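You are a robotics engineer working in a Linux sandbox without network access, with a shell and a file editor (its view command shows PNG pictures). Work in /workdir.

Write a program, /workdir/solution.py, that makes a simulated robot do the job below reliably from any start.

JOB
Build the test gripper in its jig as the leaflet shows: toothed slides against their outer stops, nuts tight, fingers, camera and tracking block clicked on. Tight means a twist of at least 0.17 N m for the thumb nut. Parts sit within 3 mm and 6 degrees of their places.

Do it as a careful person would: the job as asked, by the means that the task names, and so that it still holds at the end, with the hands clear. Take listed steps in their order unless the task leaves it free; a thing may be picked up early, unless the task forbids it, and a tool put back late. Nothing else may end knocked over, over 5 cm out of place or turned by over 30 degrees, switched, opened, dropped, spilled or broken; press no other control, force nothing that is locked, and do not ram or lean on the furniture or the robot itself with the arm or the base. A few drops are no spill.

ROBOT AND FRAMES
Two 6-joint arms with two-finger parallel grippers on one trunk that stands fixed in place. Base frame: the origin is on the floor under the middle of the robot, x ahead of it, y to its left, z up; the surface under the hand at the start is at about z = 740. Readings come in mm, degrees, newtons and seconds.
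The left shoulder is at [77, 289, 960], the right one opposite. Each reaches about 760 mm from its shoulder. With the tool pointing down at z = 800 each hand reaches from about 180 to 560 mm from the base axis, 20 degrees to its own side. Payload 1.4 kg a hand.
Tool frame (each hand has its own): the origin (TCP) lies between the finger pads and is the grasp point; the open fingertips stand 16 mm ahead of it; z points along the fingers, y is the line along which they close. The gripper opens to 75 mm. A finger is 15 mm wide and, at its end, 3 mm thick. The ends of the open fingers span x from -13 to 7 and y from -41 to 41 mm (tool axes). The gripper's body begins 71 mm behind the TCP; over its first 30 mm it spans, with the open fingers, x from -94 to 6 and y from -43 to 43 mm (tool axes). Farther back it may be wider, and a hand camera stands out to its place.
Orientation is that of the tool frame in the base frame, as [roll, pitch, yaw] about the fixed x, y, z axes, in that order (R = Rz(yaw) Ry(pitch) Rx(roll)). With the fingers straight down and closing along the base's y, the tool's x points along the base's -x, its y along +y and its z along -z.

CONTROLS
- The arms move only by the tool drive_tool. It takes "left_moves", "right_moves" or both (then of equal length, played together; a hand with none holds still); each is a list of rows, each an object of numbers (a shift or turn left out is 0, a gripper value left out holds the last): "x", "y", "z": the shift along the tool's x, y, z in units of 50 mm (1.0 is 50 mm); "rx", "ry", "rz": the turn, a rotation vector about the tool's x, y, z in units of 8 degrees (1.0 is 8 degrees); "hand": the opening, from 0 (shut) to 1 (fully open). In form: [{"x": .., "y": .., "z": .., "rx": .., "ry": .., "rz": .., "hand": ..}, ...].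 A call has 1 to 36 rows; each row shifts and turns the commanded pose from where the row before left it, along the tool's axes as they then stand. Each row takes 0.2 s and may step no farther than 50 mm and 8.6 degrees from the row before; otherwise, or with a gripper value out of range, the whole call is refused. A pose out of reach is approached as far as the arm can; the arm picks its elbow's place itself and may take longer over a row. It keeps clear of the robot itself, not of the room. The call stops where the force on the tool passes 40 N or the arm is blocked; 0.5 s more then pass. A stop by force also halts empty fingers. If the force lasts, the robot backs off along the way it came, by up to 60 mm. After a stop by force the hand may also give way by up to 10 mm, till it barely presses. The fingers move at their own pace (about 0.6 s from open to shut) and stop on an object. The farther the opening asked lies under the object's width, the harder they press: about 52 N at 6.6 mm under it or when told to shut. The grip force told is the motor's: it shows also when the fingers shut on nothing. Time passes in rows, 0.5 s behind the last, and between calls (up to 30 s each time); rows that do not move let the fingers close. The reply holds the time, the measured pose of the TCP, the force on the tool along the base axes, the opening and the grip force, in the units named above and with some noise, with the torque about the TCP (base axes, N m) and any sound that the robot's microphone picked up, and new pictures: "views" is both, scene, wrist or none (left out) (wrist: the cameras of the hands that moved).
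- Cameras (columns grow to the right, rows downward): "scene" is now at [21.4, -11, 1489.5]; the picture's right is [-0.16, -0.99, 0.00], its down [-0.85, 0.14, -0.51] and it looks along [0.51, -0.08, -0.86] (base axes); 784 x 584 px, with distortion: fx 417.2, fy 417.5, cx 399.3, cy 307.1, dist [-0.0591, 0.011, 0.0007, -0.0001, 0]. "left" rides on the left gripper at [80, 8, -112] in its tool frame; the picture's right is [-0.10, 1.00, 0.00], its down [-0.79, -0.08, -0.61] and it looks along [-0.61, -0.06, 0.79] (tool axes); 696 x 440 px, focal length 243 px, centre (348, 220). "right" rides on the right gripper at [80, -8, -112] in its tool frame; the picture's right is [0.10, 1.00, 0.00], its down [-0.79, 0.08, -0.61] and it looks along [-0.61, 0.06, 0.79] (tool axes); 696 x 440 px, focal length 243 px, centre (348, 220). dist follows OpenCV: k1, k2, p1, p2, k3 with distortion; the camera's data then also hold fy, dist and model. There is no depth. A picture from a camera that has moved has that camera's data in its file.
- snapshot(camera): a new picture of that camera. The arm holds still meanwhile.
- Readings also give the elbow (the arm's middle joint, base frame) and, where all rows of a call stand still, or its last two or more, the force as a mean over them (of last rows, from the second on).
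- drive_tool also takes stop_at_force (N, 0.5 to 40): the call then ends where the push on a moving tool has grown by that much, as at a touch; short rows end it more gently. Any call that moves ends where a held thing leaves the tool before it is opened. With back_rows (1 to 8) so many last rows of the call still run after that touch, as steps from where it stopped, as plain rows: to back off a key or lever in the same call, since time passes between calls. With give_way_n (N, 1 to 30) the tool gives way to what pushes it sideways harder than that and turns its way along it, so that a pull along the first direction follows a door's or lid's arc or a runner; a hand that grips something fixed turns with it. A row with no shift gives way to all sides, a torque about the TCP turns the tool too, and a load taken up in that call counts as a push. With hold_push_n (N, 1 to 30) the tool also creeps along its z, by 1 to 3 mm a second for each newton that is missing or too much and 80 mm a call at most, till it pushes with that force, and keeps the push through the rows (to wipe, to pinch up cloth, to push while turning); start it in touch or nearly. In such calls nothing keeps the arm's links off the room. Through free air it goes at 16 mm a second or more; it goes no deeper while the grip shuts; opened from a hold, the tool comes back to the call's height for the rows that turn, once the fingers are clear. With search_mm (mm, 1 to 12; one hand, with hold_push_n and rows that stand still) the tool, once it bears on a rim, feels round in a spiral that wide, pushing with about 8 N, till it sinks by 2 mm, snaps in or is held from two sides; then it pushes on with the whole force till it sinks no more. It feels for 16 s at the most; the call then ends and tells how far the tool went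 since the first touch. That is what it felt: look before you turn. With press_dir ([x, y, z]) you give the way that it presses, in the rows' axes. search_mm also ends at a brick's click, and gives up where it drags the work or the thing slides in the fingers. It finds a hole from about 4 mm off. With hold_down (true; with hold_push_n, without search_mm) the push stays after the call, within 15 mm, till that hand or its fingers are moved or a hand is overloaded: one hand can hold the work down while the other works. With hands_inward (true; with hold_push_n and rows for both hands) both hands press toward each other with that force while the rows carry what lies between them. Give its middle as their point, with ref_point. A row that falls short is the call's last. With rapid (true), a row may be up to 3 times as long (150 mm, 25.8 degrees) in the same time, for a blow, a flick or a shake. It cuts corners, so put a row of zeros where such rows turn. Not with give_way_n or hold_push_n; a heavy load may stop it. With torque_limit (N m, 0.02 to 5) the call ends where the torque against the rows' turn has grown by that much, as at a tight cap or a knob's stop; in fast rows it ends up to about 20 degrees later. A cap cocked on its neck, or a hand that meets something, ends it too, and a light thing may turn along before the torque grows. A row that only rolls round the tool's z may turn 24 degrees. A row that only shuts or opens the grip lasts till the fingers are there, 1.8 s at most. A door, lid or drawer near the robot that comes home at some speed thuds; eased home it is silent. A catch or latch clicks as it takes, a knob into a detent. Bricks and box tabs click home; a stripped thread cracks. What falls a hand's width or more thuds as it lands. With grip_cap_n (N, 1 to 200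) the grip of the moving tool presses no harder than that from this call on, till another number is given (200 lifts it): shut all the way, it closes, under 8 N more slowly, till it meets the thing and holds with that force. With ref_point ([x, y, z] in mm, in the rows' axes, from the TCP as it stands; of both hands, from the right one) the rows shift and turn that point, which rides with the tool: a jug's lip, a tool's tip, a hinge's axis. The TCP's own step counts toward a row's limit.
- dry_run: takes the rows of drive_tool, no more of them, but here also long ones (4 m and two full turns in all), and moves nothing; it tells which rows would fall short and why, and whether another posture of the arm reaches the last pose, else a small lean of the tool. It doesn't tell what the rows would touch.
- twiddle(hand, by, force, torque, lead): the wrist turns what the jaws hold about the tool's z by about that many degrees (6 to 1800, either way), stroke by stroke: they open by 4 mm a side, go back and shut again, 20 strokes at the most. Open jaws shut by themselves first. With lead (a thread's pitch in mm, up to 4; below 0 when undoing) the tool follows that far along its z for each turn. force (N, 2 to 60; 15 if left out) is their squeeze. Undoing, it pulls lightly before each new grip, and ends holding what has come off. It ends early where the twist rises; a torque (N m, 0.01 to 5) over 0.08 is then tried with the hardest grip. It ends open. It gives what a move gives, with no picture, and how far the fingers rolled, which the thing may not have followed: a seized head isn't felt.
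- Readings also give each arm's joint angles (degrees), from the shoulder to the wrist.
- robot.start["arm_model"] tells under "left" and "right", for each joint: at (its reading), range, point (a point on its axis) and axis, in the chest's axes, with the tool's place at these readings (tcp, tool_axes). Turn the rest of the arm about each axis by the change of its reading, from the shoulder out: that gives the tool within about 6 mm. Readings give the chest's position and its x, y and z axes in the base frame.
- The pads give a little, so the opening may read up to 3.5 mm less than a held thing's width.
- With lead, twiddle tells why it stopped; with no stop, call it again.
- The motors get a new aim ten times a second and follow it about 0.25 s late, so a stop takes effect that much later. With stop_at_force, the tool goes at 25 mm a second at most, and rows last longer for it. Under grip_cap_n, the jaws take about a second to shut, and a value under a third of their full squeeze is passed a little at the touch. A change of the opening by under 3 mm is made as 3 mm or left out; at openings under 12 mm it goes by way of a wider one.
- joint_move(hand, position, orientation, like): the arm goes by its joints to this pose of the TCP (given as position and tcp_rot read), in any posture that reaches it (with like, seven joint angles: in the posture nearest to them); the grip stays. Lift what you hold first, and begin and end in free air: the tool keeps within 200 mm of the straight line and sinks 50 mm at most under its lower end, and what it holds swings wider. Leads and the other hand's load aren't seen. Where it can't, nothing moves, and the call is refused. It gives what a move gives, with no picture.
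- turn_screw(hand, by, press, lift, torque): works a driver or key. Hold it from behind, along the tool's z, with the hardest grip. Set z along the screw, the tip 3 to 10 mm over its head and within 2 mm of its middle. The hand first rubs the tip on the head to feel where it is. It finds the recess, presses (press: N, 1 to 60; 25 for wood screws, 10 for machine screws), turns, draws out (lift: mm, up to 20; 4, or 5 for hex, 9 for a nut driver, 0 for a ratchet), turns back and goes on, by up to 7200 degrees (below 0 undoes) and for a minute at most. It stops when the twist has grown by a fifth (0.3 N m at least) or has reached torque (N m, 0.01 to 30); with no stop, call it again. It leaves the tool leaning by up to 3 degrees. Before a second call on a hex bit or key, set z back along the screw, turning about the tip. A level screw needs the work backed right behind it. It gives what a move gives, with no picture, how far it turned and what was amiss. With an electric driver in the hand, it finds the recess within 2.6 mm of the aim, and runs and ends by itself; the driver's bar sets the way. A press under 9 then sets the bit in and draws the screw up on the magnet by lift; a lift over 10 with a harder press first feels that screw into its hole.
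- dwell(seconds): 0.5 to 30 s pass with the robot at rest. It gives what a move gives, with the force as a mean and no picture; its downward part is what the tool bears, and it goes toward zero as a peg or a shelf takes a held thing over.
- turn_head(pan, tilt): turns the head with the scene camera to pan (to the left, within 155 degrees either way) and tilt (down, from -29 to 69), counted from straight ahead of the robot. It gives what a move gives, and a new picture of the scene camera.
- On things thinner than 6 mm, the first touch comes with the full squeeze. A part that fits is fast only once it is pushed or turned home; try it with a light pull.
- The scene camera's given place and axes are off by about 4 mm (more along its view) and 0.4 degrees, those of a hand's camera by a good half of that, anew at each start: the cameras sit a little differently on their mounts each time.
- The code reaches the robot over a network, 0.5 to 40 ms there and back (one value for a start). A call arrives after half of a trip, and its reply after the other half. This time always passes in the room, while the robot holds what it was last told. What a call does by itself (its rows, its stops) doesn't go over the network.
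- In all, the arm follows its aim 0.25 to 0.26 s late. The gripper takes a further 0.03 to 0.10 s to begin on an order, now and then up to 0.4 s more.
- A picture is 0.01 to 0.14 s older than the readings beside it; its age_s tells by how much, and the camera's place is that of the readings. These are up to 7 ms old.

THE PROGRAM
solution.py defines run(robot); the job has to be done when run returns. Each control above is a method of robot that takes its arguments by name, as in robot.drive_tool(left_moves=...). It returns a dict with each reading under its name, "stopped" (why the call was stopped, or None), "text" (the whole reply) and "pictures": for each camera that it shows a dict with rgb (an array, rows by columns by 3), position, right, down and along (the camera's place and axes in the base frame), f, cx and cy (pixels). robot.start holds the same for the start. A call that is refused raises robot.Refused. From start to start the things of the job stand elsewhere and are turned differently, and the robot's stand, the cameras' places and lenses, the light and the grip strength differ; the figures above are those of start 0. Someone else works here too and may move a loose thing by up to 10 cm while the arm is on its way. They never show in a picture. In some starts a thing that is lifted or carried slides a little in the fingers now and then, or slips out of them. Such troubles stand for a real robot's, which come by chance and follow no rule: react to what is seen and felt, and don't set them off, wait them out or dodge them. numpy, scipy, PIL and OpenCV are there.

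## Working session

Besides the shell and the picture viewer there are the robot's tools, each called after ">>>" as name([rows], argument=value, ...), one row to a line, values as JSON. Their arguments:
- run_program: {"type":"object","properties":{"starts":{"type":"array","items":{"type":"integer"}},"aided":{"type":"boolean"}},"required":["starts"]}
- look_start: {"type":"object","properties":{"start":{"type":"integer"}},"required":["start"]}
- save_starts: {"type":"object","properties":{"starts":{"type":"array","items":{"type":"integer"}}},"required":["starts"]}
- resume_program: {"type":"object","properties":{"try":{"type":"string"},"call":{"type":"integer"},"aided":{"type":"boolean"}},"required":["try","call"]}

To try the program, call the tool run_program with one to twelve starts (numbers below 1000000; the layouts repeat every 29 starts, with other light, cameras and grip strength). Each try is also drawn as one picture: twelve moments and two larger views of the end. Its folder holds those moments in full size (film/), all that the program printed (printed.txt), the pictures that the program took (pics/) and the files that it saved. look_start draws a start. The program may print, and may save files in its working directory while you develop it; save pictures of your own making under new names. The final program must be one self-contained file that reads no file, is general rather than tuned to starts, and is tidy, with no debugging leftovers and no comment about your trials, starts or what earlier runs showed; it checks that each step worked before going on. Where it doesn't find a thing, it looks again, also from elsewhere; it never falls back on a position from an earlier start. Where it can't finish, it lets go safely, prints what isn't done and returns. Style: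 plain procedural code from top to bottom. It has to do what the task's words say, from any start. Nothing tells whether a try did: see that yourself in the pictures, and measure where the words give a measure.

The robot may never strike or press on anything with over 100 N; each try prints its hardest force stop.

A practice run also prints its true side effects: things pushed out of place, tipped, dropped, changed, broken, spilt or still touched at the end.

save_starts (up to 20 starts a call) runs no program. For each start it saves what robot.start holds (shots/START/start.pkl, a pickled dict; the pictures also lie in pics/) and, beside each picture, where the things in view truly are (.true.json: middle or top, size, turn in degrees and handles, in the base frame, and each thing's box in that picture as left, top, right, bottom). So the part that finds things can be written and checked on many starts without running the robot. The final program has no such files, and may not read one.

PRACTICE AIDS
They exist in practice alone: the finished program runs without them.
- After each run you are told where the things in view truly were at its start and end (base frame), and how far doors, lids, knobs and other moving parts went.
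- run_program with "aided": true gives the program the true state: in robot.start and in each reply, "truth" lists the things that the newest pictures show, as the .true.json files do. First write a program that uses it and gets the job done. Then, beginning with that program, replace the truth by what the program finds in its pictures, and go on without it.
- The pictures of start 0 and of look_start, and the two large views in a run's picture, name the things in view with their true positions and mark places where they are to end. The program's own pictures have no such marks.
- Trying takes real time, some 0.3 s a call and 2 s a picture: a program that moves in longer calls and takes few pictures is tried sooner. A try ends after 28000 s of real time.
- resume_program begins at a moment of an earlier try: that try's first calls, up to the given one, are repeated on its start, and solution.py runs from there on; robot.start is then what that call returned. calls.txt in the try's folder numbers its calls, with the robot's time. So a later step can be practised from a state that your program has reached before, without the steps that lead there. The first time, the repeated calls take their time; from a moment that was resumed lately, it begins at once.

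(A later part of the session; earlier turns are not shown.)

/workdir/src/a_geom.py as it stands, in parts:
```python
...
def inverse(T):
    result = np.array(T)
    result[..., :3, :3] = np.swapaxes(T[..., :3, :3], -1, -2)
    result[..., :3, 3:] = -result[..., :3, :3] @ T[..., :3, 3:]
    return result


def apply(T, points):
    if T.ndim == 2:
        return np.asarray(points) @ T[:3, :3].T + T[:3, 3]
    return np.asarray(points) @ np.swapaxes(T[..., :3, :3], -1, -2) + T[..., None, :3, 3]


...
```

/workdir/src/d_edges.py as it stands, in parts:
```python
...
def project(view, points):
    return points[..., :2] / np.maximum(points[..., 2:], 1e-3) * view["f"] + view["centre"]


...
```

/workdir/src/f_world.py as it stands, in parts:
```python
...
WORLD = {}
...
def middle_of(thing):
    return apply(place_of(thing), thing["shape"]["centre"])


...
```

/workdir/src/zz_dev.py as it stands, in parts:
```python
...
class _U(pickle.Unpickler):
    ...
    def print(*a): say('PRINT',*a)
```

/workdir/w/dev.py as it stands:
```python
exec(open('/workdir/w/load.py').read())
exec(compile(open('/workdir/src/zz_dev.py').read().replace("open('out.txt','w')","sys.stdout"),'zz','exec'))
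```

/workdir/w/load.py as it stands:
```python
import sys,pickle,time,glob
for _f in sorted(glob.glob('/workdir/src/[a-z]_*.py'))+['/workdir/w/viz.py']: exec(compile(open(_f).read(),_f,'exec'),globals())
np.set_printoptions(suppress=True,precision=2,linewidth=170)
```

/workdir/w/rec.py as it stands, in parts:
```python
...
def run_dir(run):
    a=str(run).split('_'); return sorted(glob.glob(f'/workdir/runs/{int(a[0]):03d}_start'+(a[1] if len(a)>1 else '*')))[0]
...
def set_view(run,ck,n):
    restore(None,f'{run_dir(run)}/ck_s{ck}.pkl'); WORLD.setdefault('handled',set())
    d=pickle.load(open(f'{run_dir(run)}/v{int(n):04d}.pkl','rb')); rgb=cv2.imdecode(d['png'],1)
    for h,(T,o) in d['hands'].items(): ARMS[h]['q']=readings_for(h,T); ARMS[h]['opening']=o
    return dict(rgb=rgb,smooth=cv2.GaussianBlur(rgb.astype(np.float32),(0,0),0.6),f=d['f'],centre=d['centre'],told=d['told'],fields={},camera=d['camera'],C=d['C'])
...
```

```bash
cd /workdir && f(){ awk -v a=$2 -v b=$3 '{n=substr($1,2)+0} n>=a && n<=b' runs/056_start$1/out.txt | grep -a 'plan \|set down\|recognise\|RAKE\|width\|PRINT\|in hand' | sed -E 's/ t[0-9]+ r[0-9]+\]/]/' | cut -c1-${4:-170}; }; echo 11; f 11 241 430; echo 7; f 7 366 425; echo 9; f 9 286 345; echo 3; f 3 564 625
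```

```text
11
[241] PRINT Trouble: SABOTAGE left slide.
[245]   recognise [670.  89. 750.] 988 [3] -> ('slide', array([ 0.38, -0.93,  0.  ])) 1.7
[247] left slide plan right seat cost 39.8 w 9.9 27.9 27.9 grip [ 0.  0. 25.] tcp [-6.8   0.   33.78] lean 30 q [ 32.  52.  65.  41.  63. -54.]
[256]   width 6.7 9.9 57.9
[258]   in hand True [ 0.61 -0.13  0.75 -0.11 -0.54  0.07] [0.43 0.24 0.42 0.62 0.38 0.33]
[272] PRINT The left slide is in place.
[274] right slide plan left SLANT cost 36.7 w 7.6 25.6 None grip [  0.  -14.    3.8] tcp [  7.26 -24.35  -2.41] lean 33 q [  31.   68.   58.   22.  109. -102.]
[282]   width 7.1 7.6 57.9
[284]   in hand True [-3.11  1.02  5.84 19.3  18.75  4.89] [0.41 1.05 0.31 0.88 0.42 2.18]
[291] right slide plan left SLANT cost 1.0 w 7.6 25.6 None grip [-25.  -17.    3.8] tcp [-23.67 -25.03   3.8 ] lean 1 q [ 35.  38. 105.  32.  93.  57.]
[299]   width 7.6 7.6 58.7
[301]   in hand True [ 0.09 -0.12 -0.05 -0.04 -0.05 -0.09] [0.4  0.7  0.35 0.83 0.39 1.04]
[307] right slide plan left SLANT cost 1.0 w 7.6 25.6 None grip [-25.  -17.    3.8] tcp [-22.98 -24.88   3.8 ] lean 2 q [ 32.  40. 103.  34.  89.  55.]
[315]   width 7.6 7.6 57.8
[317]   in hand True [ 0.26 -1.01 -0.08 -0.38 -0.13 -0.38] [0.43 0.7  0.32 0.78 0.35 1.07]
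[324] right slide plan left SLANT cost 0.0 w 7.6 25.6 None grip [-25.  -17.    3.8] tcp [-25.04 -21.27   3.8 ] lean 2 q [ 34.  38. 106.  30.  93.  57.]
[330]   width 7.6 7.6 57.9
[332]   in hand True [-0.59 -0.08 -0.46 -0.28  0.53  0.29] [0.45 0.75 0.3  0.76 0.33 1.22]
[338] right slide plan left SLANT cost 0.0 w 7.6 25.6 None grip [-25.  -17.    3.8] tcp [-25.04 -21.27   3.8 ] lean 2 q [ 34.  38. 106.  30.  93.  57.]
[344]   width 7.6 7.6 57.7
[346]   in hand True [ 0.8  -0.79  0.   -0.03  0.03  0.13] [0.46 0.81 0.31 0.78 0.37 1.18]
[352] right slide plan left SLANT cost 1.0 w 7.6 25.6 None grip [-25.  -17.    3.8] tcp [-23.67 -25.03   3.8 ] lean 2 q [ 34.  38. 106.  31.  93.  55.]
[358]   width 7.6 7.6 57.9
[360]   in hand True [ 1.12 -1.56  0.   -0.32 -0.35 -0.21] [0.43 0.77 0.34 0.82 0.38 1.06]
[363] PRINT Trouble: the left arm was stopped: stopped in row 3 (left hand): the held thing left the tool; the commanded pose is now the measured one.
[368]   recognise [366.  86. 750.] 1089 [3] -> ('slide', array([ 0.38, -0.93,  0.  ])) 0.7
[368] right slide plan left SLANT cost 0.0 w 7.6 25.6 None grip [-25.  -17.    3.8] tcp [-22.22 -20.25   3.8 ] lean 2 q [ 47.  35. 113.  28.  93. -94.]
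[376]   width 7.6 7.6 58.1
[378]   in hand True [ 0.25 -0.16  0.03  0.08  0.03  0.12] [0.4  0.48 0.22 0.44 0.34 0.49]
[385] right slide plan left SLANT cost 0.0 w 7.6 25.6 None grip [-25.  -17.    3.8] tcp [-25.04 -21.27   3.8 ] lean 2 q [ 34.  38. 106.  30.  93.  56.]
[391]   width 7.6 7.6 58.1
[393]   in hand True [ 0.68 -0.05  0.27 -0.13 -0.56  0.23] [0.39 0.67 0.33 0.83 0.39 1.11]
[399] right slide plan left SLANT cost 0.0 w 7.6 25.6 None grip [-25.  -17.    3.8] tcp [-24.67 -21.26   3.8 ] lean 3 q [ 33.  41. 103.  34.  89.  54.]
[407]   width 7.6 7.6 58.6
[409]   in hand True [ 0.88 -0.08  0.04 -0.06 -0.24  0.06] [0.39 0.69 0.36 0.89 0.35 1.1 ]
[416] right slide plan left SLANT cost 0.0 w 7.6 25.6 None grip [-25.  -17.    3.8] tcp [-25.04 -21.27   3.8 ] lean 2 q [ 35.  38. 106.  30.  93.  56.]
[422]   width 7.6 7.6 58.0
[424]   in hand True [ 1.19 -0.95  0.04  0.09 -0.04  0.27] [0.44 0.75 0.32 0.81 0.36 1.17]
[430] right slide plan left SLANT cost 1.0 w 7.6 25.6 None grip [-25.  -17.    3.8] tcp [-23.67 -25.03   3.8 ] lean 2 q [ 35.  38. 106.  31.  93.  56.]
7
[366] PRINT Trouble: SABOTAGE right slide.
[370]   recognise [372.  61. 750.] 1034 [3] -> ('slide', array([ 0.38, -0.93, -0.  ])) 1.0
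[372] right slide plan left SLANT cost 0.0 w 7.6 25.6 None grip [-25.  -17.    3.8] tcp [-25.04 -21.27   3.8 ] lean 2 q [ 40.  43.  99.  42.  87. -87.]
[378]   width 7.4 7.6 54.6
[380]   in hand True [-0.65 -0.05 -0.21 -0.04  0.1   0.22] [0.36 0.61 0.28 0.74 0.33 1.03]
[387] right slide plan right SLANT cost 0.0 w 7.6 25.6 None grip [-25.  -17.    3.8] tcp [-25.04 -21.27   3.8 ] lean 2 q [ 36.  40. 103.  35.  89.  16.]
[394]   width 7.4 7.6 53.6
[396]   in hand True [ 0.39  0.22  0.38 -0.02 -0.47  0.71] [0.45 0.73 0.27 0.65 0.36 1.16]
[403] right slide plan right SLANT cost 0.0 w 7.6 25.6 None grip [-25.  -17.    3.8] tcp [-25.04 -21.27   3.8 ] lean 2 q [ 36.  40. 103.  35.  89.  16.]
[409]   width 7.4 7.6 54.0
[411]   in hand True [ 0.85 -0.03  0.29 -0.13 -0.31  0.71] [0.46 0.75 0.27 0.66 0.35 1.16]
[417] right slide plan right SLANT cost 0.0 w 7.6 25.6 None grip [-25.  -17.    3.8] tcp [-24.67 -21.26   3.8 ] lean 3 q [35. 44. 97. 42. 88. 15.]
[423]   width 7.4 7.6 54.0
[425]   in hand True [ 1.56 -0.5   0.33 -0.04 -0.23  0.61] [0.43 0.74 0.27 0.67 0.33 1.22]
9
[286] PRINT Trouble: SABOTAGE cover.
[290]   recognise [ 654. -115.  750.] 5204 [1] -> ('cover', array([ 0.,  0., -1.])) 1.1
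[292] cover plan right SLANT cost 20.0 w 20.0 38.0 None grip [ 0. 38.  2.] tcp [ 2.51 45.28 -9.79] lean 28 q [20. 67. 51. 35. 97. 43.]
[298]   width 19.2 20.0 51.0
[300]   in hand None [  0.35   1.42   0.38  -0.32 -12.    -0.03] [0.74 2.15 2.05 5.06 1.06 6.09]
[307] cover plan right SLANT cost 0.0 w 20.0 38.0 None grip [  0. -38.   2.] tcp [  0.  -36.5  -2. ] lean 0 q [36. 45. 94. 41. 90. 83.]
[315]   width 19.2 20.0 50.9
[317]   in hand True [-0.05  0.19  0.6  -0.06  0.13  0.12] [0.2  0.2  0.36 0.26 0.23 0.24]
[324] cover plan right SLANT cost 0.0 w 20.0 38.0 None grip [  0. -38.   2.] tcp [ -0.  -36.5  -2. ] lean 0 q [ 36.  42. 101.  38.  89.  98.]
[330]   width 19.2 20.0 50.9
[332]   in hand True [-0.62 -0.06 -1.08  0.3   0.21  1.01] [0.2  0.2  0.36 0.26 0.22 0.23]
[339] cover plan right SLANT cost 0.0 w 20.0 38.0 None grip [ 0. 38.  2.] tcp [-0.  36.5 -2. ] lean 1 q [ 56.  54.  77.  49.  88. -47.]
[345]   width 19.2 20.0 51.0
3
[564] PRINT Trouble: SABOTAGE near thumb nut.
[568]   recognise [413. -26. 750.] 475 [3] -> ('nut', array([ 0.,  0., -1.])) 1.5
[570] near thumb nut plan right SLANT cost 7.0 w 25 37 None grip [ 0.   0.  11.5] tcp [-0.75 -1.3  -2.5 ] lean 0 q [ 45.  51.  83.  43.  90. -87.]
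[576]   width 23.7 25 55.2
[578]   in hand True [ 0.19  0.41 -0.06  0.32  0.04  0.  ] [0.25 0.29 0.45 0.85 0.86 1.1 ]
[585] near thumb nut plan right SLANT cost 12.0 w 25 43 None grip [ 0.   0.  11.5] tcp [ 1.09  1.06 -5.  ] lean 1 q [36. 45. 93. 39. 90. 79.]
[593]   width 23.7 25 54.9
[595]   in hand True [-0.51 -0.42 -0.02  0.02  0.02 -0.  ] [0.3  0.29 0.53 0.89 0.88 1.07]
[601] near thumb nut plan right SLANT cost 12.0 w 25 43 None grip [ 0.   0.  11.5] tcp [ 1.47 -0.02 -5.  ] lean 1 q [39. 50. 84. 43. 91. 36.]
[609]   width 23.7 25 55.2
[611]   in hand True [-0.95  0.06 -0.41 -0.05 -0.06 -0.01] [0.45 0.22 0.7  0.89 0.89 1.07]
[618] near thumb nut plan right SLANT cost 12.0 w 25 43 None grip [ 0.   0.  11.5] tcp [-0.77 -1.3  -5.  ] lean 0 q [ 48.  46.  93.  38.  90. -74.]
```

```bash
cd /workdir && f(){ awk -v a=$2 -v b=$3 '{n=substr($1,2)+0} n>=a && n<=b' runs/056_start$1/out.txt | grep -a "${5:-plan \|set down\|recognise\|RAKE\|width\|PRINT\|in hand\|at grasp}" | sed -E 's/ t[0-9]+ r[0-9]+\]/]/' | cut -c1-${4:-170}; }; echo 2; f 2 226 280; echo 4; f 4 1015 1175 150 'plan \|PRINT\|seated\|fallen\|slide \|search\|recog\|pushed'; echo 5; f 5 1249 1300 150 'plan \|PRINT\|seated\|fallen\|search\|recog\|pushed\|dip\|nudged\|in hand'; python3 w/v.py 56_2 tcp 50 234 236 250 262
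```

```text
2
[227] right slide plan left SLANT cost 54.6 w 9.9 27.9 None grip [ 0.  0. 25.] tcp [-10.42  -7.56  33.21] lean 60 q [19. 81. 39.  3. 74. -8.]
[232]   at grasp: miss [-4.41  0.82 -0.12  0.19 -0.15  0.32] lag [-0.1  -0.69  0.44 -0.29 -0.17 -0.34]
[234]   at grasp: miss [ 2.17 -0.6  -0.    0.24  0.22  0.04] lag [-0.12 -0.79  0.82 -0.46 -0.3  -0.34]
[236]   at grasp: miss [ 0.45 -0.19  1.    0.11  0.3   0.01] lag [-0.06 -0.49  0.23  0.06 -0.14 -0.25]
[237]   width 0.0 9.9 38.5
[238] PRINT Trouble: the jaws did not close on the slide as planned.
[243]   recognise [699. -21. 750.] 782 [3] -> ('slide', array([-0.  ,  0.01,  1.  ])) 1.4
[243] right slide plan right SLANT cost 50.8 w 9.9 27.9 None grip [ 0.  0. 25.] tcp [ -7.52 -10.16  31.21] lean 59 q [ 21.  74.  53. -10.  68. -41.]
[248]   at grasp: miss [-1.28 -1.14  0.03 -0.16 -0.22 -0.3 ] lag [-0.15 -0.42  0.2  -0.23 -0.35 -0.25]
[250]   at grasp: miss [ 1.04 -0.22 -0.41  0.06 -0.21 -0.27] lag [-0.2  -0.51  0.61 -0.67 -0.4  -0.35]
[251]   width 0.0 9.9 43.1
[252] PRINT Trouble: the jaws did not close on the slide as planned.
[255] right slide plan right SLANT cost 51.0 w 9.9 27.9 None grip [ 0.  0. 25.] tcp [ -7.55 -10.15  31.18] lean 58 q [ 21.  74.  52.  -9.  69. -41.]
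[260]   at grasp: miss [-2.25  0.73  0.89 -0.03 -0.25  0.01] lag [-0.2  -1.12  1.87 -1.62 -0.55 -0.21]
[262]   at grasp: miss [-0.3  -1.11  1.11  0.04  0.1  -0.02] lag [-0.2  -0.81  1.22 -1.29 -0.47 -0.25]
[263]   width 0.0 9.9 42.7
[264] PRINT Trouble: the jaws did not close on the slide as planned.
[267] right slide plan right SLANT cost 51.0 w 9.9 27.9 None grip [ 0.  0. 25.] tcp [ -7.54 -10.13  31.22] lean 58 q [ 21.  74.  52.  -9.  69. -41.]
[272]   at grasp: miss [-3.5  -1.26 -1.34 -0.31 -0.3  -0.64] lag [-0.07 -0.55  0.38 -0.3  -0.26 -0.18]
[274]   at grasp: miss [ 0.67  1.18 -0.17  0.05 -0.43 -0.38] lag [-0.09 -0.74  1.08 -1.02 -0.41 -0.3 ]
[275]   width 0.0 9.9 43.1
[276] PRINT Trouble: the jaws did not close on the slide as planned.
[279] right slide plan right SLANT cost 51.0 w 9.9 27.9 None grip [ 0.  0. 25.] tcp [ -7.54 -10.13  31.23] lean 58 q [ 21.  74.  52.  -9.  69. -41.]
4
[1015] PRINT Trouble: SABOTAGE left fingertip.
[1019]   search seat (0.38892829477886426, (0.0, 0.7566666666666667), array([ 2.41,  2.76, -2.91,  0.72, -0.32,  0.84]))
[1023]   fallen [518.5  -35.16 824.  ] [(0.67, 0.54, array([ 1. , -0.2,  0. ])), (0.71, 0.53, array([ 1. ,  0.2, -0.1])), (0.68, 0.5, array([-0.2,  0.
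[1025]   fallen [518.5  -35.16 824.  ] [(0.41, 0.77, array([-1. , -0. ,  0.1])), (0.31, 0.65, array([-1. , -0.1,  0. ])), (0.32, 0.63, array([-0.2,  0
[1025]   seated? None [-154.4     8.69 -102.95    0.23    0.28   76.41]
[1025] left fingertip plan right seat cost 46.1 w 22 40 40 grip [ 0.  0. 10.] tcp [10.15 -0.   19.76] lean 40 q [ 27.  48.  68.  44.  53. -55.]
[1056]   pushed 0 [ 0.48  0.03  0.59 -0.56 -0.2  -0.58] [ 1.2 -1.4  2.8]
[1059]   seated? True [ 0.23  0.    0.32 -0.39  0.49 -0.51]
[1059] PRINT The left fingertip is in place.
[1064]   fallen [498.92 -35.51 850.  ] [(0.64, 0.81, array([-0.1,  0.9,  0.4])), (0.76, 0.66, array([0.8, 0.4, 0.5])), (0.46, 0.65, array([ 0.4, -0.7,
[1066]   fallen [498.92 -35.51 850.  ] [(0.57, 1.26, array([-0.1,  0.9,  0.4])), (0.39, 0.92, array([ 0.3, -0.7, -0.6])), (0.33, 0.88, array([0.8, 0.3
[1071]   fallen [476.84   2.99 836.  ] [(0.82, 1.09, array([-0.,  0.,  1.])), (0.7, 0.96, array([1., 0., 0.])), (0.73, 0.94, array([0.1, 0.1, 1. ])), 
[1073]   fallen [476.84   2.99 836.  ] [(0.75, 2.16, array([-0., -0.,  1.])), (0.77, 1.99, array([1., 0., 0.])), (0.75, 1.96, array([0.1, 0.1, 1. ])),
[1075]   FOUND fallen [496.31   8.72 851.82] 0.7506699528518739 None
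[1075]   seated? True [57.84 -0.14 -1.13  0.23 -0.07  1.8 ]
[1075] right fingertip plan right seat cost 32.1 w 14 32 32 grip [ 0.  0. 10.] tcp [-0.    5.3  16.18] lean 30 q [ 33.  39.  81.  34. 105.  31.]
[1090] PRINT Trouble: SABOTAGE right fingertip.
[1095]   recognise [574. -32. 750.] 500 [4] -> ('tip', array([1., 0., 0.])) 0.5
[1097]   search seat (0.46247023406069016, (0.2140468227424749, 0.9966666666666667), array([ 2.83, -4.32,  0.38,  0.14, -1.07,  0.13]))
[1097]   seated? True [ 27.46 -80.55 -96.9   -6.   -89.8   -6.07]
[1097] right fingertip plan right SLANT cost 39.6 w 22 34 None grip [ 0.  0. 10.] tcp [16.24  2.28 12.06] lean 16 q [20. 72. 43. 52. 80. 96.]
[1116] right fingertip plan right seat cost 54.0 w 22 40 40 grip [ 0.  0. 10.] tcp [10.85 -0.   12.35] lean 70 q [ 13.  42.  96.  10.  22. -54.]
[1153]   pushed 0 [ 0.28  1.21  1.37  0.53 -0.39 -0.6 ] [-4.1  0.1  2.6]
[1156]   seated? True [ 0.47  0.33 -0.57  0.42 -0.35 -0.81]
[1156] PRINT The right fingertip is in place.
[1159]   slide True [-0.21 -0.22  0.38 -0.43 -0.04  0.08]
[1162]   slide True [-1.59 -0.43  0.76  0.21 -0.01  0.06]
[1162] right slide plan right seat cost 30.8 w 16.0 34.0 34.0 grip [-9.  0. 44.] tcp [-5.7  -0.   46.71] lean 30 q [ 25.  48.  67.  52.  61. -61.]
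[1174]   slide True [ 0.21 -0.44  0.76  0.21 -0.01  0.06]
[1174] PRINT The gripper is built.
5
[1249] PRINT Trouble: SABOTAGE left fingertip.
[1253]   recognise [472.  66. 750.] 433 [4] -> ('tip', array([-0.,  0.,  1.])) 0.5
[1255]   search seat (0.42215868406209606, (0.0, 0.8833333333333333), array([ 1.56,  4.99, -1.36,  0.42,  0.61,  1.83]))
[1255]   seated? None [-217.49 -137.15 -103.66    0.      0.09  -27.67]
[1255] left fingertip plan left seat cost 49.6 w 22 40 40 grip [ 0.  0. 10.] tcp [11.69 -0.   17.85] lean 50 q [ 16.  49.  69.  40.  43. -65.]
[1263]   in hand True [-0.2   0.01  0.82 -0.    0.52 -0.03] [0.57 0.32 0.24 0.8  0.97 1.06]
[1270]   dip [-0.73  0.09 15.94 -0.01  0.8   0.16]
[1272]   nudged [-1.48 -0.14 16.1   0.03  1.29  0.11]
[1278]   dip [-0.22 -0.49 16.21 -0.03  0.13 -0.12]
[1280]   nudged [-1.31 -1.02 16.17  0.01  0.91  0.13]
[1286]   dip [ 1.05 -0.01 16.06  0.2   0.6   0.28]
[1288]   nudged [ 0.17 -0.15 16.14  0.14  0.94  0.07]
[1294]   dip [-1.94 -1.03 16.08  0.04  0.41  0.2 ]
[1296]   nudged [-2.81 -0.85 16.04 -0.16  0.91  0.05]
```

View /workdir/w/a.png

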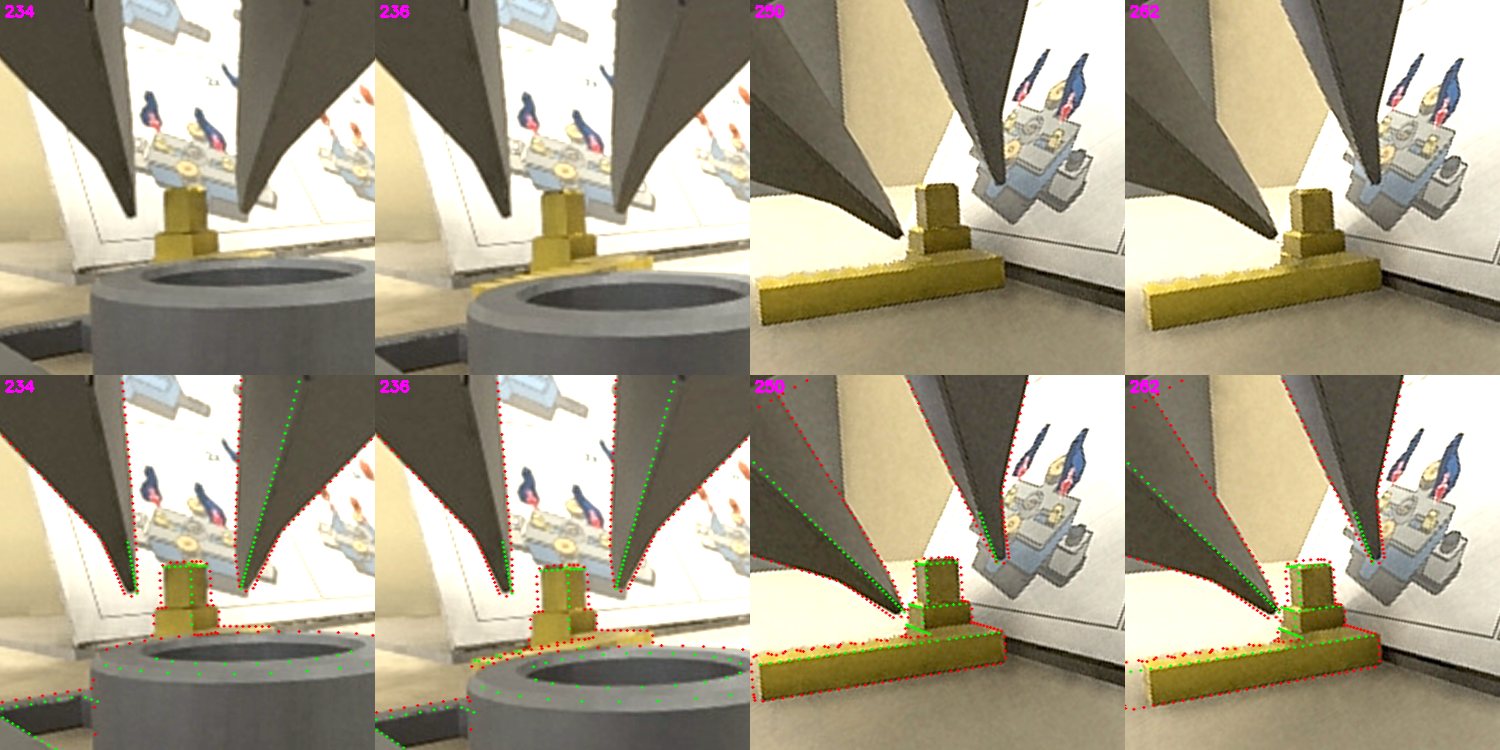

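```bash
cd /workdir && awk '{n=substr($1,2)+0} n>=1262 && n<=1272' runs/056_start5/out.txt | cut -c1-150;  awk '{n=substr($1,2)+0} n>=1355 && n<=1750' runs/056_start5/out.txt | grep -a "plan \|PRINT\|SLID\|pushed" | cut -c1-150; python3 w/v.py 56_5 tcp 40 1268 1270 1278 1286; cp w/a.png w/c.png; cat > w/t1.py <<'E'
exec(open('/workdir/w/rec.py').read().split("if __name__")[0])
ims=[]
for n in (1017,1021,1063):
    try: d=pickle.load(open(f'/workdir/runs/056_start4/v{n:04d}.pkl','rb'))
    except Exception: continue
    print(n,d['camera'])
import glob
print([ (f[-8:-4],pickle.load(open(f,'rb'))['camera']) for f in sorted(glob.glob('/workdir/runs/056_start4/v*.pkl')) if 1000<int(f[-8:-4])<1027])
E
python3 w/t1.py
```

```text
[1263 t2465 r1724]   look left bloc71 tip79 fing83 nut48 deck66 hous50 cove69 jig?43 nut64 fing73 [6.37, 6.47] 
[1263 t2465 r1724]   in hand True [-0.2   0.01  0.82 -0.    0.52 -0.03] [0.57 0.32 0.24 0.8  0.97 1.06]
[1266 t2469 r1727]   look left tip80 fing72 bloc47 nut78 cove77 nut72 deck63 hous77 fing81 jig71 [7.01, 7.19] 
[1268 t2472 r1729]   look left hous64 jig71 deck65 cove76 fing72 bloc44 tip73 nut71 nut75 
[1268 t2472 r1729]   hover [0. 0.] [ 0.51 -0.62 22.73  0.06  0.39  0.18] [-0.03 -0.43 -0.26  0.4  -0.17 -0.24]
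[1270 t2473 r1730]   look left hous60 jig67 deck67 cove75 fing74 bloc46 tip75 nut72 nut74 
[1270 t2473 r1730]   dip [-0.73  0.09 15.94 -0.01  0.8   0.16]
[1272 t2477 r1737]   look left hous64 jig69 deck65 cove75 fing73 bloc42 tip75 nut77 nut76 
[1272 t2477 r1737]   nudged [-1.48 -0.14 16.1   0.03  1.29  0.11]
[1360 t2589 r1863] PRINT Trouble: the left fingertip does not go in.
[1372 t2613 r1874] left fingertip plan left seat cost 52.0 w 22 40 40 grip [ 0.  0. 10.] tcp [ 4.2   0.   20.28] lean 30 q [ 15.  52.  66.  50.  62. 1
[1469 t2746 r2004] PRINT Trouble: the left fingertip does not go in.
[1482 t2776 r2017] left fingertip plan left seat cost 52.6 w 14 32 32 grip [ 0.  0. 10.] tcp [ 0.   -8.3  21.37] lean 30 q [ 31.  43.  73.  32. 105.  
[1581 t2907 r2175] PRINT Trouble: the left fingertip does not go in.
[1593 t2930 r2188] left fingertip plan left seat cost 54.1 w 22 40 40 grip [ 0.  0. 10.] tcp [-4.2   0.   20.28] lean 30 q [ 15.  52.  65.  50.  62. 1
[1690 t3061 r2332] PRINT Trouble: the left fingertip does not go in.
[1703 t3091 r2347] left fingertip plan right seat cost 74.7 w 22 40 40 grip [ 0.  0. 10.] tcp [-11.69   0.    17.85] lean 50 q [ 27.  58.  53.  36.  4
[1733 t3138 r2387]   pushed 0 [ 0.93  0.13 -0.    0.37 -0.46  0.16] [ 2.5 -0.8  3.3]
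[1736 t3141 r2389] PRINT The left fingertip is in place.
[1738 t3146 r2392] right fingertip plan left seat cost 66.6 w 14 32 32 grip [ 0.  0. 10.] tcp [-0.    8.3  21.37] lean 30 q [ 36.  52.  57.  41. 108. 
[1750 t3170 r2402] PRINT Trouble: SABOTAGE right fingertip.
1017 scene
1021 scene
[('1003', 'right'), ('1005', 'scene'), ('1008', 'left'), ('1010', 'left'), ('1013', 'left'), ('1017', 'scene'), ('1019', 'left'), ('1021', 'scene'), ('1023', 'right'), ('1025', 'right')]
```

View /workdir/w/c.png

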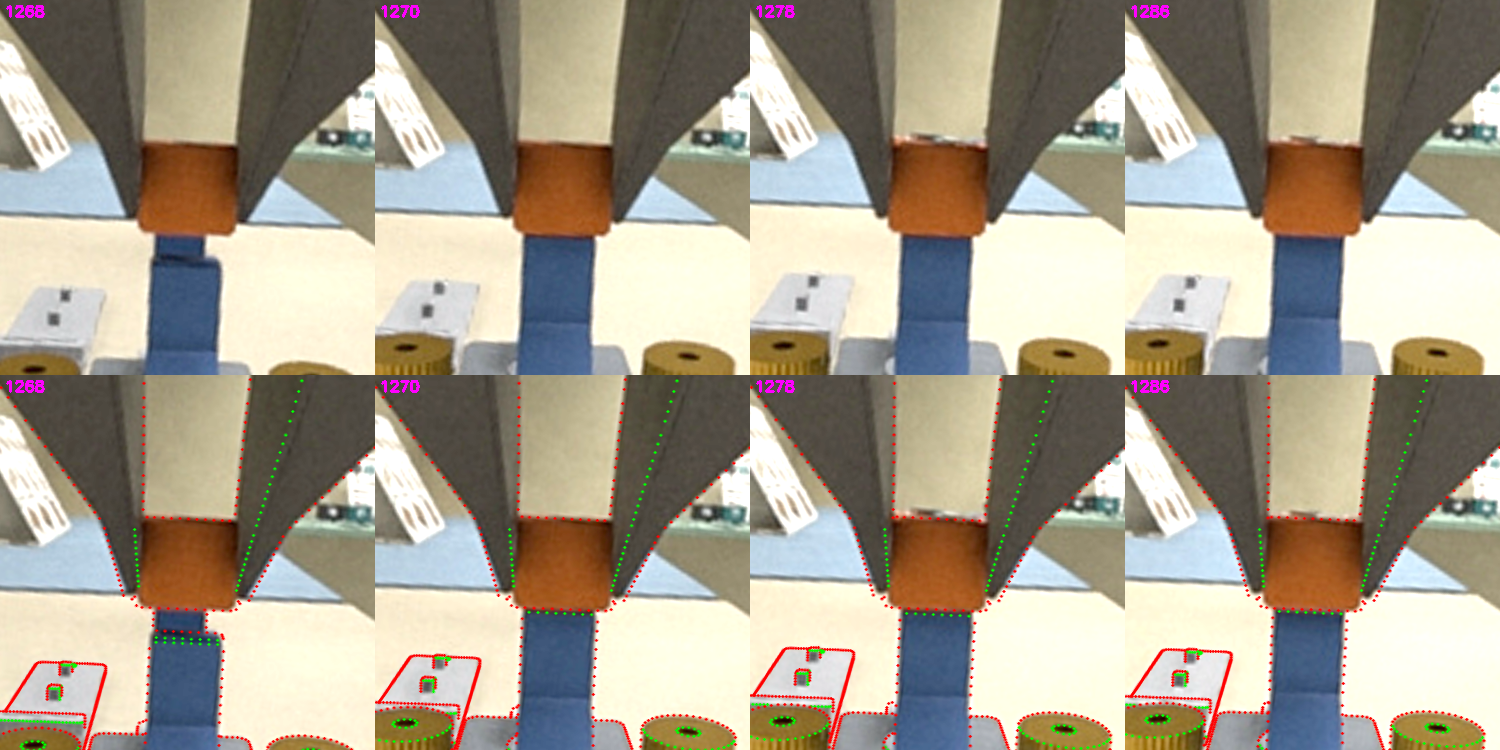

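```bash
cd /workdir && sed -n 1,150p src/c_kit.py | sed -n '60,150p'; H=tip HALF=22 python3 w/rec.py 56_5 13 472 66 1253
```

```text
    return shape(cross_plate(0, 23.9, 0.35) + marks + hollow + twice(holes + mark(rib, 23.7)),
                 box(-50, 50, -27, 27, 0, 16, 4.5) + twice(walls + box(-10, 10, 22.3, 48, 0, 24, 6.4)))


def pinion_shape():
    tooth = prism([(9.2, -1.45), (12, -1.4), (14, -0.6), (14, 0.6), (12, 1.4), (9.2, 1.45)], 0, 7.2)
    teeth = [piece for k in range(12) for piece in moved(rz(30 * k), tooth)]
    return shape(rod(0, 0, 19.4, 0, 7.2) + rod(0, 0, 14, 7.2, 19.1, 0.85) + teeth + square_mark(0, 0, 7.2, 18)
                 + moved(UNDERSIDE, square_mark(0, 0, 7.2, -1)))


def slide_shape():
    tooth = prism([(-2.36, -14.3), (2.36, -14.3), (0.8, -10.35), (-0.8, -10.35)], 0, 7.6)
    teeth = [piece for k in range(6) for piece in moved(shift(-16.1 - 2 * np.pi * k), tooth)]
    return shape(box(-8.1, 7.9, -22, 6, 0, 7.6) + box(-50.1, -8.1, -22, -14.3, 0, 7.6) + teeth
                 + box(-7.1, 7, -6, 6, 7.6, 13.4, 0, 0.3) + post(0, 0, 9.9, 13.4, 25.6, 1.2))


def cover_shape():
    holes = twice(mark(rectangle(13, 45.9, -6.5, 6.5), 0) + round_mark(0, 38, 6.6, 0))
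    return shape(cross_plate(0, 4.1, 0.35) + rod(0, 0, 22.7, 4.1, 15, 0.35) + round_mark(0, 0, 14.9, 14.8)
                 + moved(shift(z=3.9), holes) + moved(UNDERSIDE, holes))


def nut_shape():
    return shape(rod(0, 0, 14.3, 0, 6.3, 0.4) + rod(0, 0, 25, 6.3, 16, 0.5) + round_mark(0, 0, 6.3, 15.7)
                 + moved(UNDERSIDE, round_mark(0, 0, 6.3, -0.3)))


def block_shape():
    return shape(square(0, 0, 24, 0, 23.6, 1.6, 0.6) + square_mark(0, 0, 16.8, 23.6))


def camera_shape():
    return shape(square(0, 0, 24, 0, 23, 2.7, 0.8) + rod(0, 0, 14.9, 23, 29.6, 0.2)
                 + moved(UNDERSIDE, square_mark(0, 0, 12.2, -0.4)))


def finger_shape():
    profiles = [rectangle(-9.1, 9.1, 0, 15.7), [(-9.1, 15.7), (9.1, 15.7), (-5, 34.2), (-13.1, 34.2)],
                [(-13.1, 34.2), (-5, 34.2), (-5, 53.2), (-5.8, 54), (-12.3, 54), (-13.1, 53.2)]]
    return shape([piece for profile in profiles for piece in moved(rx(90), prism(profile, -8, 8))]
                 + moved(UNDERSIDE, square_mark(0, 0, 11.4, -0.3)))


def tip_shape():
    return shape(box(-7, 7, -11, 11, 0, 18, 2.4, 0.4) + moved(UNDERSIDE, mark(rectangle(-4.5, 4.5, -8.5, 8.5), -0.2)))


def spots(tone, points, normal=UP):
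    """Places on a part that look dark (tone 0) or light (tone 1): rows of point, normal and tone."""
    return np.array([[*point, *normal, tone] for point in points], float)


def ring(radius, z, count=8):
    return rz(np.arange(count) * 360 / count)[:, :3, 0] * radius + [0, 0, z]


def cube_faces(z):
    steps = (-7, -2.5, 2.5, 7)
    return np.vstack([spots(1, [12 * n + a * cross(UP, n) + (z + b) * UP for a in steps for b in steps], n)
                      for n in ring(1, 0, 4)])


def hole_tones(z, inside, outside, normal):
    return np.vstack([spots(0, ring(inside, z), normal), spots(1, ring(outside, z), normal)])


def marker_tones():
    cells = [spots(MARKER[i, j], [(2.8 * j - 7, 7 - 2.8 * i, 23.6)]) for i in range(6) for j in range(6)]
    return np.vstack(cells + [spots(1, ring(10.2, 23.6, 4)), cube_faces(12), hole_tones(0, 2, 9, -UP)])


def camera_tones():
    lens = [spots(0, [7.5 * n + [0, 0, 26.5]], n) for n in ring(1, 0)]
    return np.vstack(lens + [spots(0, ring(6, 29.6)), cube_faces(12), hole_tones(0, 3, 9, -UP)])


def flat_grips(points, *widths, cost=0):
    """Grips (point, closing axis, width, cost) across x, y and z; a width of None leaves that axis out."""
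    return [(point, axis, width, cost) for point in points for axis, width in zip(np.eye(3), widths) if width]


def round_grips(z, diameter, count, cost=0):
    return [((0, 0, z), axis, diameter, cost) for axis in ring(1, 0, 2 * count)[:count]]


def and_higher(grips):
    """The grips with copies higher up, which keep the corner of a leaning fingertip off what lies below."""
    return [(point + rise * UP, axis, width, cost + rise / 2) for point, axis, width, cost in grips for rise in (0, 2, 4)]

1253 tip [-0. -0.  1.] met 0.87 merit 0.87 ov 0.97 te 0.10 len 121 -> 1.69
1253 tip [ 0. -0.  1.] met 0.85 merit 0.79 ov 0.97 te 0.10 len 121 -> 1.61
1253 tip [-0. -1.  0.] met 0.74 merit 0.74 ov 0.92 te 0.10 len 122 -> 1.52
1253 tip [-0. -1.  0.] met 0.70 merit 0.65 ov 0.89 te 0.10 len 122 -> 1.39
1253 tip [ 0. -0. -1.] met 0.87 merit 0.87 ov 0.97 te 0.43 len 145 -> 1.20
[1235 t0 r1]   recognise [472.  66. 750.] 433 [4] -> ('tip', array([-0.,  0.,  1.])) 0.4
```

View /workdir/w/a.png

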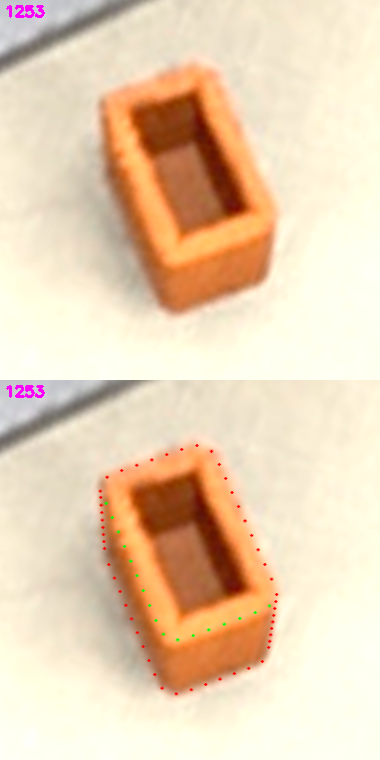

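```bash
cd /workdir && awk '{n=substr($1,2)+0} n>=155 && n<=200' runs/056_start0/out.txt | grep -a "fallen\|PRINT\|plan\|width\|look scene" | cut -c1-200; cat > w/t1.py <<'E'
exec(open('/workdir/w/rec.py').read().split("if __name__")[0])
rows=[]
for run,ck,a,b,c in (('56_4',13,1005,1021,1023),('56_0',3,None,163,165)):
    fs=[(int(f[-8:-4]),pickle.load(open(f,'rb'))['camera']) for f in sorted(glob.glob(run_dir(run)+'/v*.pkl')) if b-30<int(f[-8:-4])<b+6]
    sc=[n for n,k in fs if k=='scene']; a=a or sc[0]; b=max(n for n in sc if n<=b+1); c=min(n for n,k in fs if n>b); print(a,b,c)
    A=set_view(run,ck,a); B=set_view(run,ck,b); p=project(B,apply(inverse(B['C']),middle_of(WORLD['housing'])+[0,0,30])).astype(int)
    cut=lambda im: cv2.resize(np.ascontiguousarray(im[p[1]-45:p[1]+45,p[0]-55:p[0]+55]),(385,315),interpolation=cv2.INTER_CUBIC)
    now, then = (np.log(cv2.GaussianBlur(rgb.astype(np.float32), (0, 0), 1.2) + 10) for rgb in (B["rgb"], A['rgb']))
    ch=np.abs(now - then - np.median(now - then, (0, 1))).max(2)
    V=set_view(run,ck,c); q=project(V,apply(inverse(V['C']),middle_of(WORLD['housing'])+[0,0,30])).astype(int)
    rows.append(np.hstack([cut(A['rgb']),cut(B['rgb']),cut(np.dstack([(ch>0.12)*255,np.clip(ch*500,0,255),np.clip(ch*500,0,255)]).astype(np.uint8)),cv2.resize(cv2.getRectSubPix(V['rgb'],(220,180),tuple(map(float,q))),(385,315))]))
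cv2.imwrite('/workdir/w/a.png',np.vstack(rows)[...,::-1])
E
python3 w/t1.py
```

```text
[155 t308 r262] PRINT Trouble: SABOTAGE pinion.
[157 t313 r264]   look scene  
[161 t322 r269]   look scene  
[163 t327 r299]   fallen [546.51 -45.36 806.  ] [(0.54, 0.72, array([0.6, 0.3, 0.7])), (0.51, 0.71, array([0.5, 0.5, 0.7])), (0.52, 0.69, array([ 0.2, -0.8, -0.6])), (0.51, 0.69, array([-1. ,  0. ,  0
[165 t343 r305]   fallen [546.51 -45.36 806.  ] [(0.53, 1.5, array([0.7, 0.2, 0.7])), (0.44, 1.3, array([0.6, 0.7, 0.4])), (0.34, 1.2, array([0.6, 0.6, 0.5])), (0.47, 1.12, array([-0.9, -0.1,  0.4]))]
[167 t351 r308]   look scene  
[171 t358 r326] PRINT Trouble: the pinion was not found.
[173 t362 r328]   look scene  
[177 t372 r334]   look scene  
[179 t377 r351]   fallen [546.28 -45.19 806.  ] [(0.68, 0.89, array([0.3, 0. , 0.9])), (0.61, 0.87, array([ 0.6, -0. ,  0.8])), (0.58, 0.85, array([ 0.6, -0.2,  0.7])), (0.59, 0.84, array([ 0.6, -0.1,
[181 t388 r355]   fallen [546.28 -45.19 806.  ] [(0.66, 1.79, array([0.6, 0. , 0.8])), (0.69, 1.73, array([ 0.3, -0. ,  1. ])), (0.63, 1.72, array([ 0.6, -0. ,  0.8])), (0.62, 1.7, array([0.6, 0. , 0.
[183 t394 r358]   FOUND fallen [550.44 -42.24 804.01] 0.47784552212012843 None
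[187 t397 r362] pinion plan right seat cost 50.1 w 14 32 32 grip [ 0.   0.  18.5] tcp [10.85 -0.   20.85] lean 70 q [  9.  53.  83.  16.  20. -62.]
[195 t413 r368]   width 21.9 14 51.6
[196 t414 r368] PRINT Trouble: the jaws did not close on the pinion as planned.
[199 t420 r371]   look scene  
1005 1021 1023
142 161 163
```

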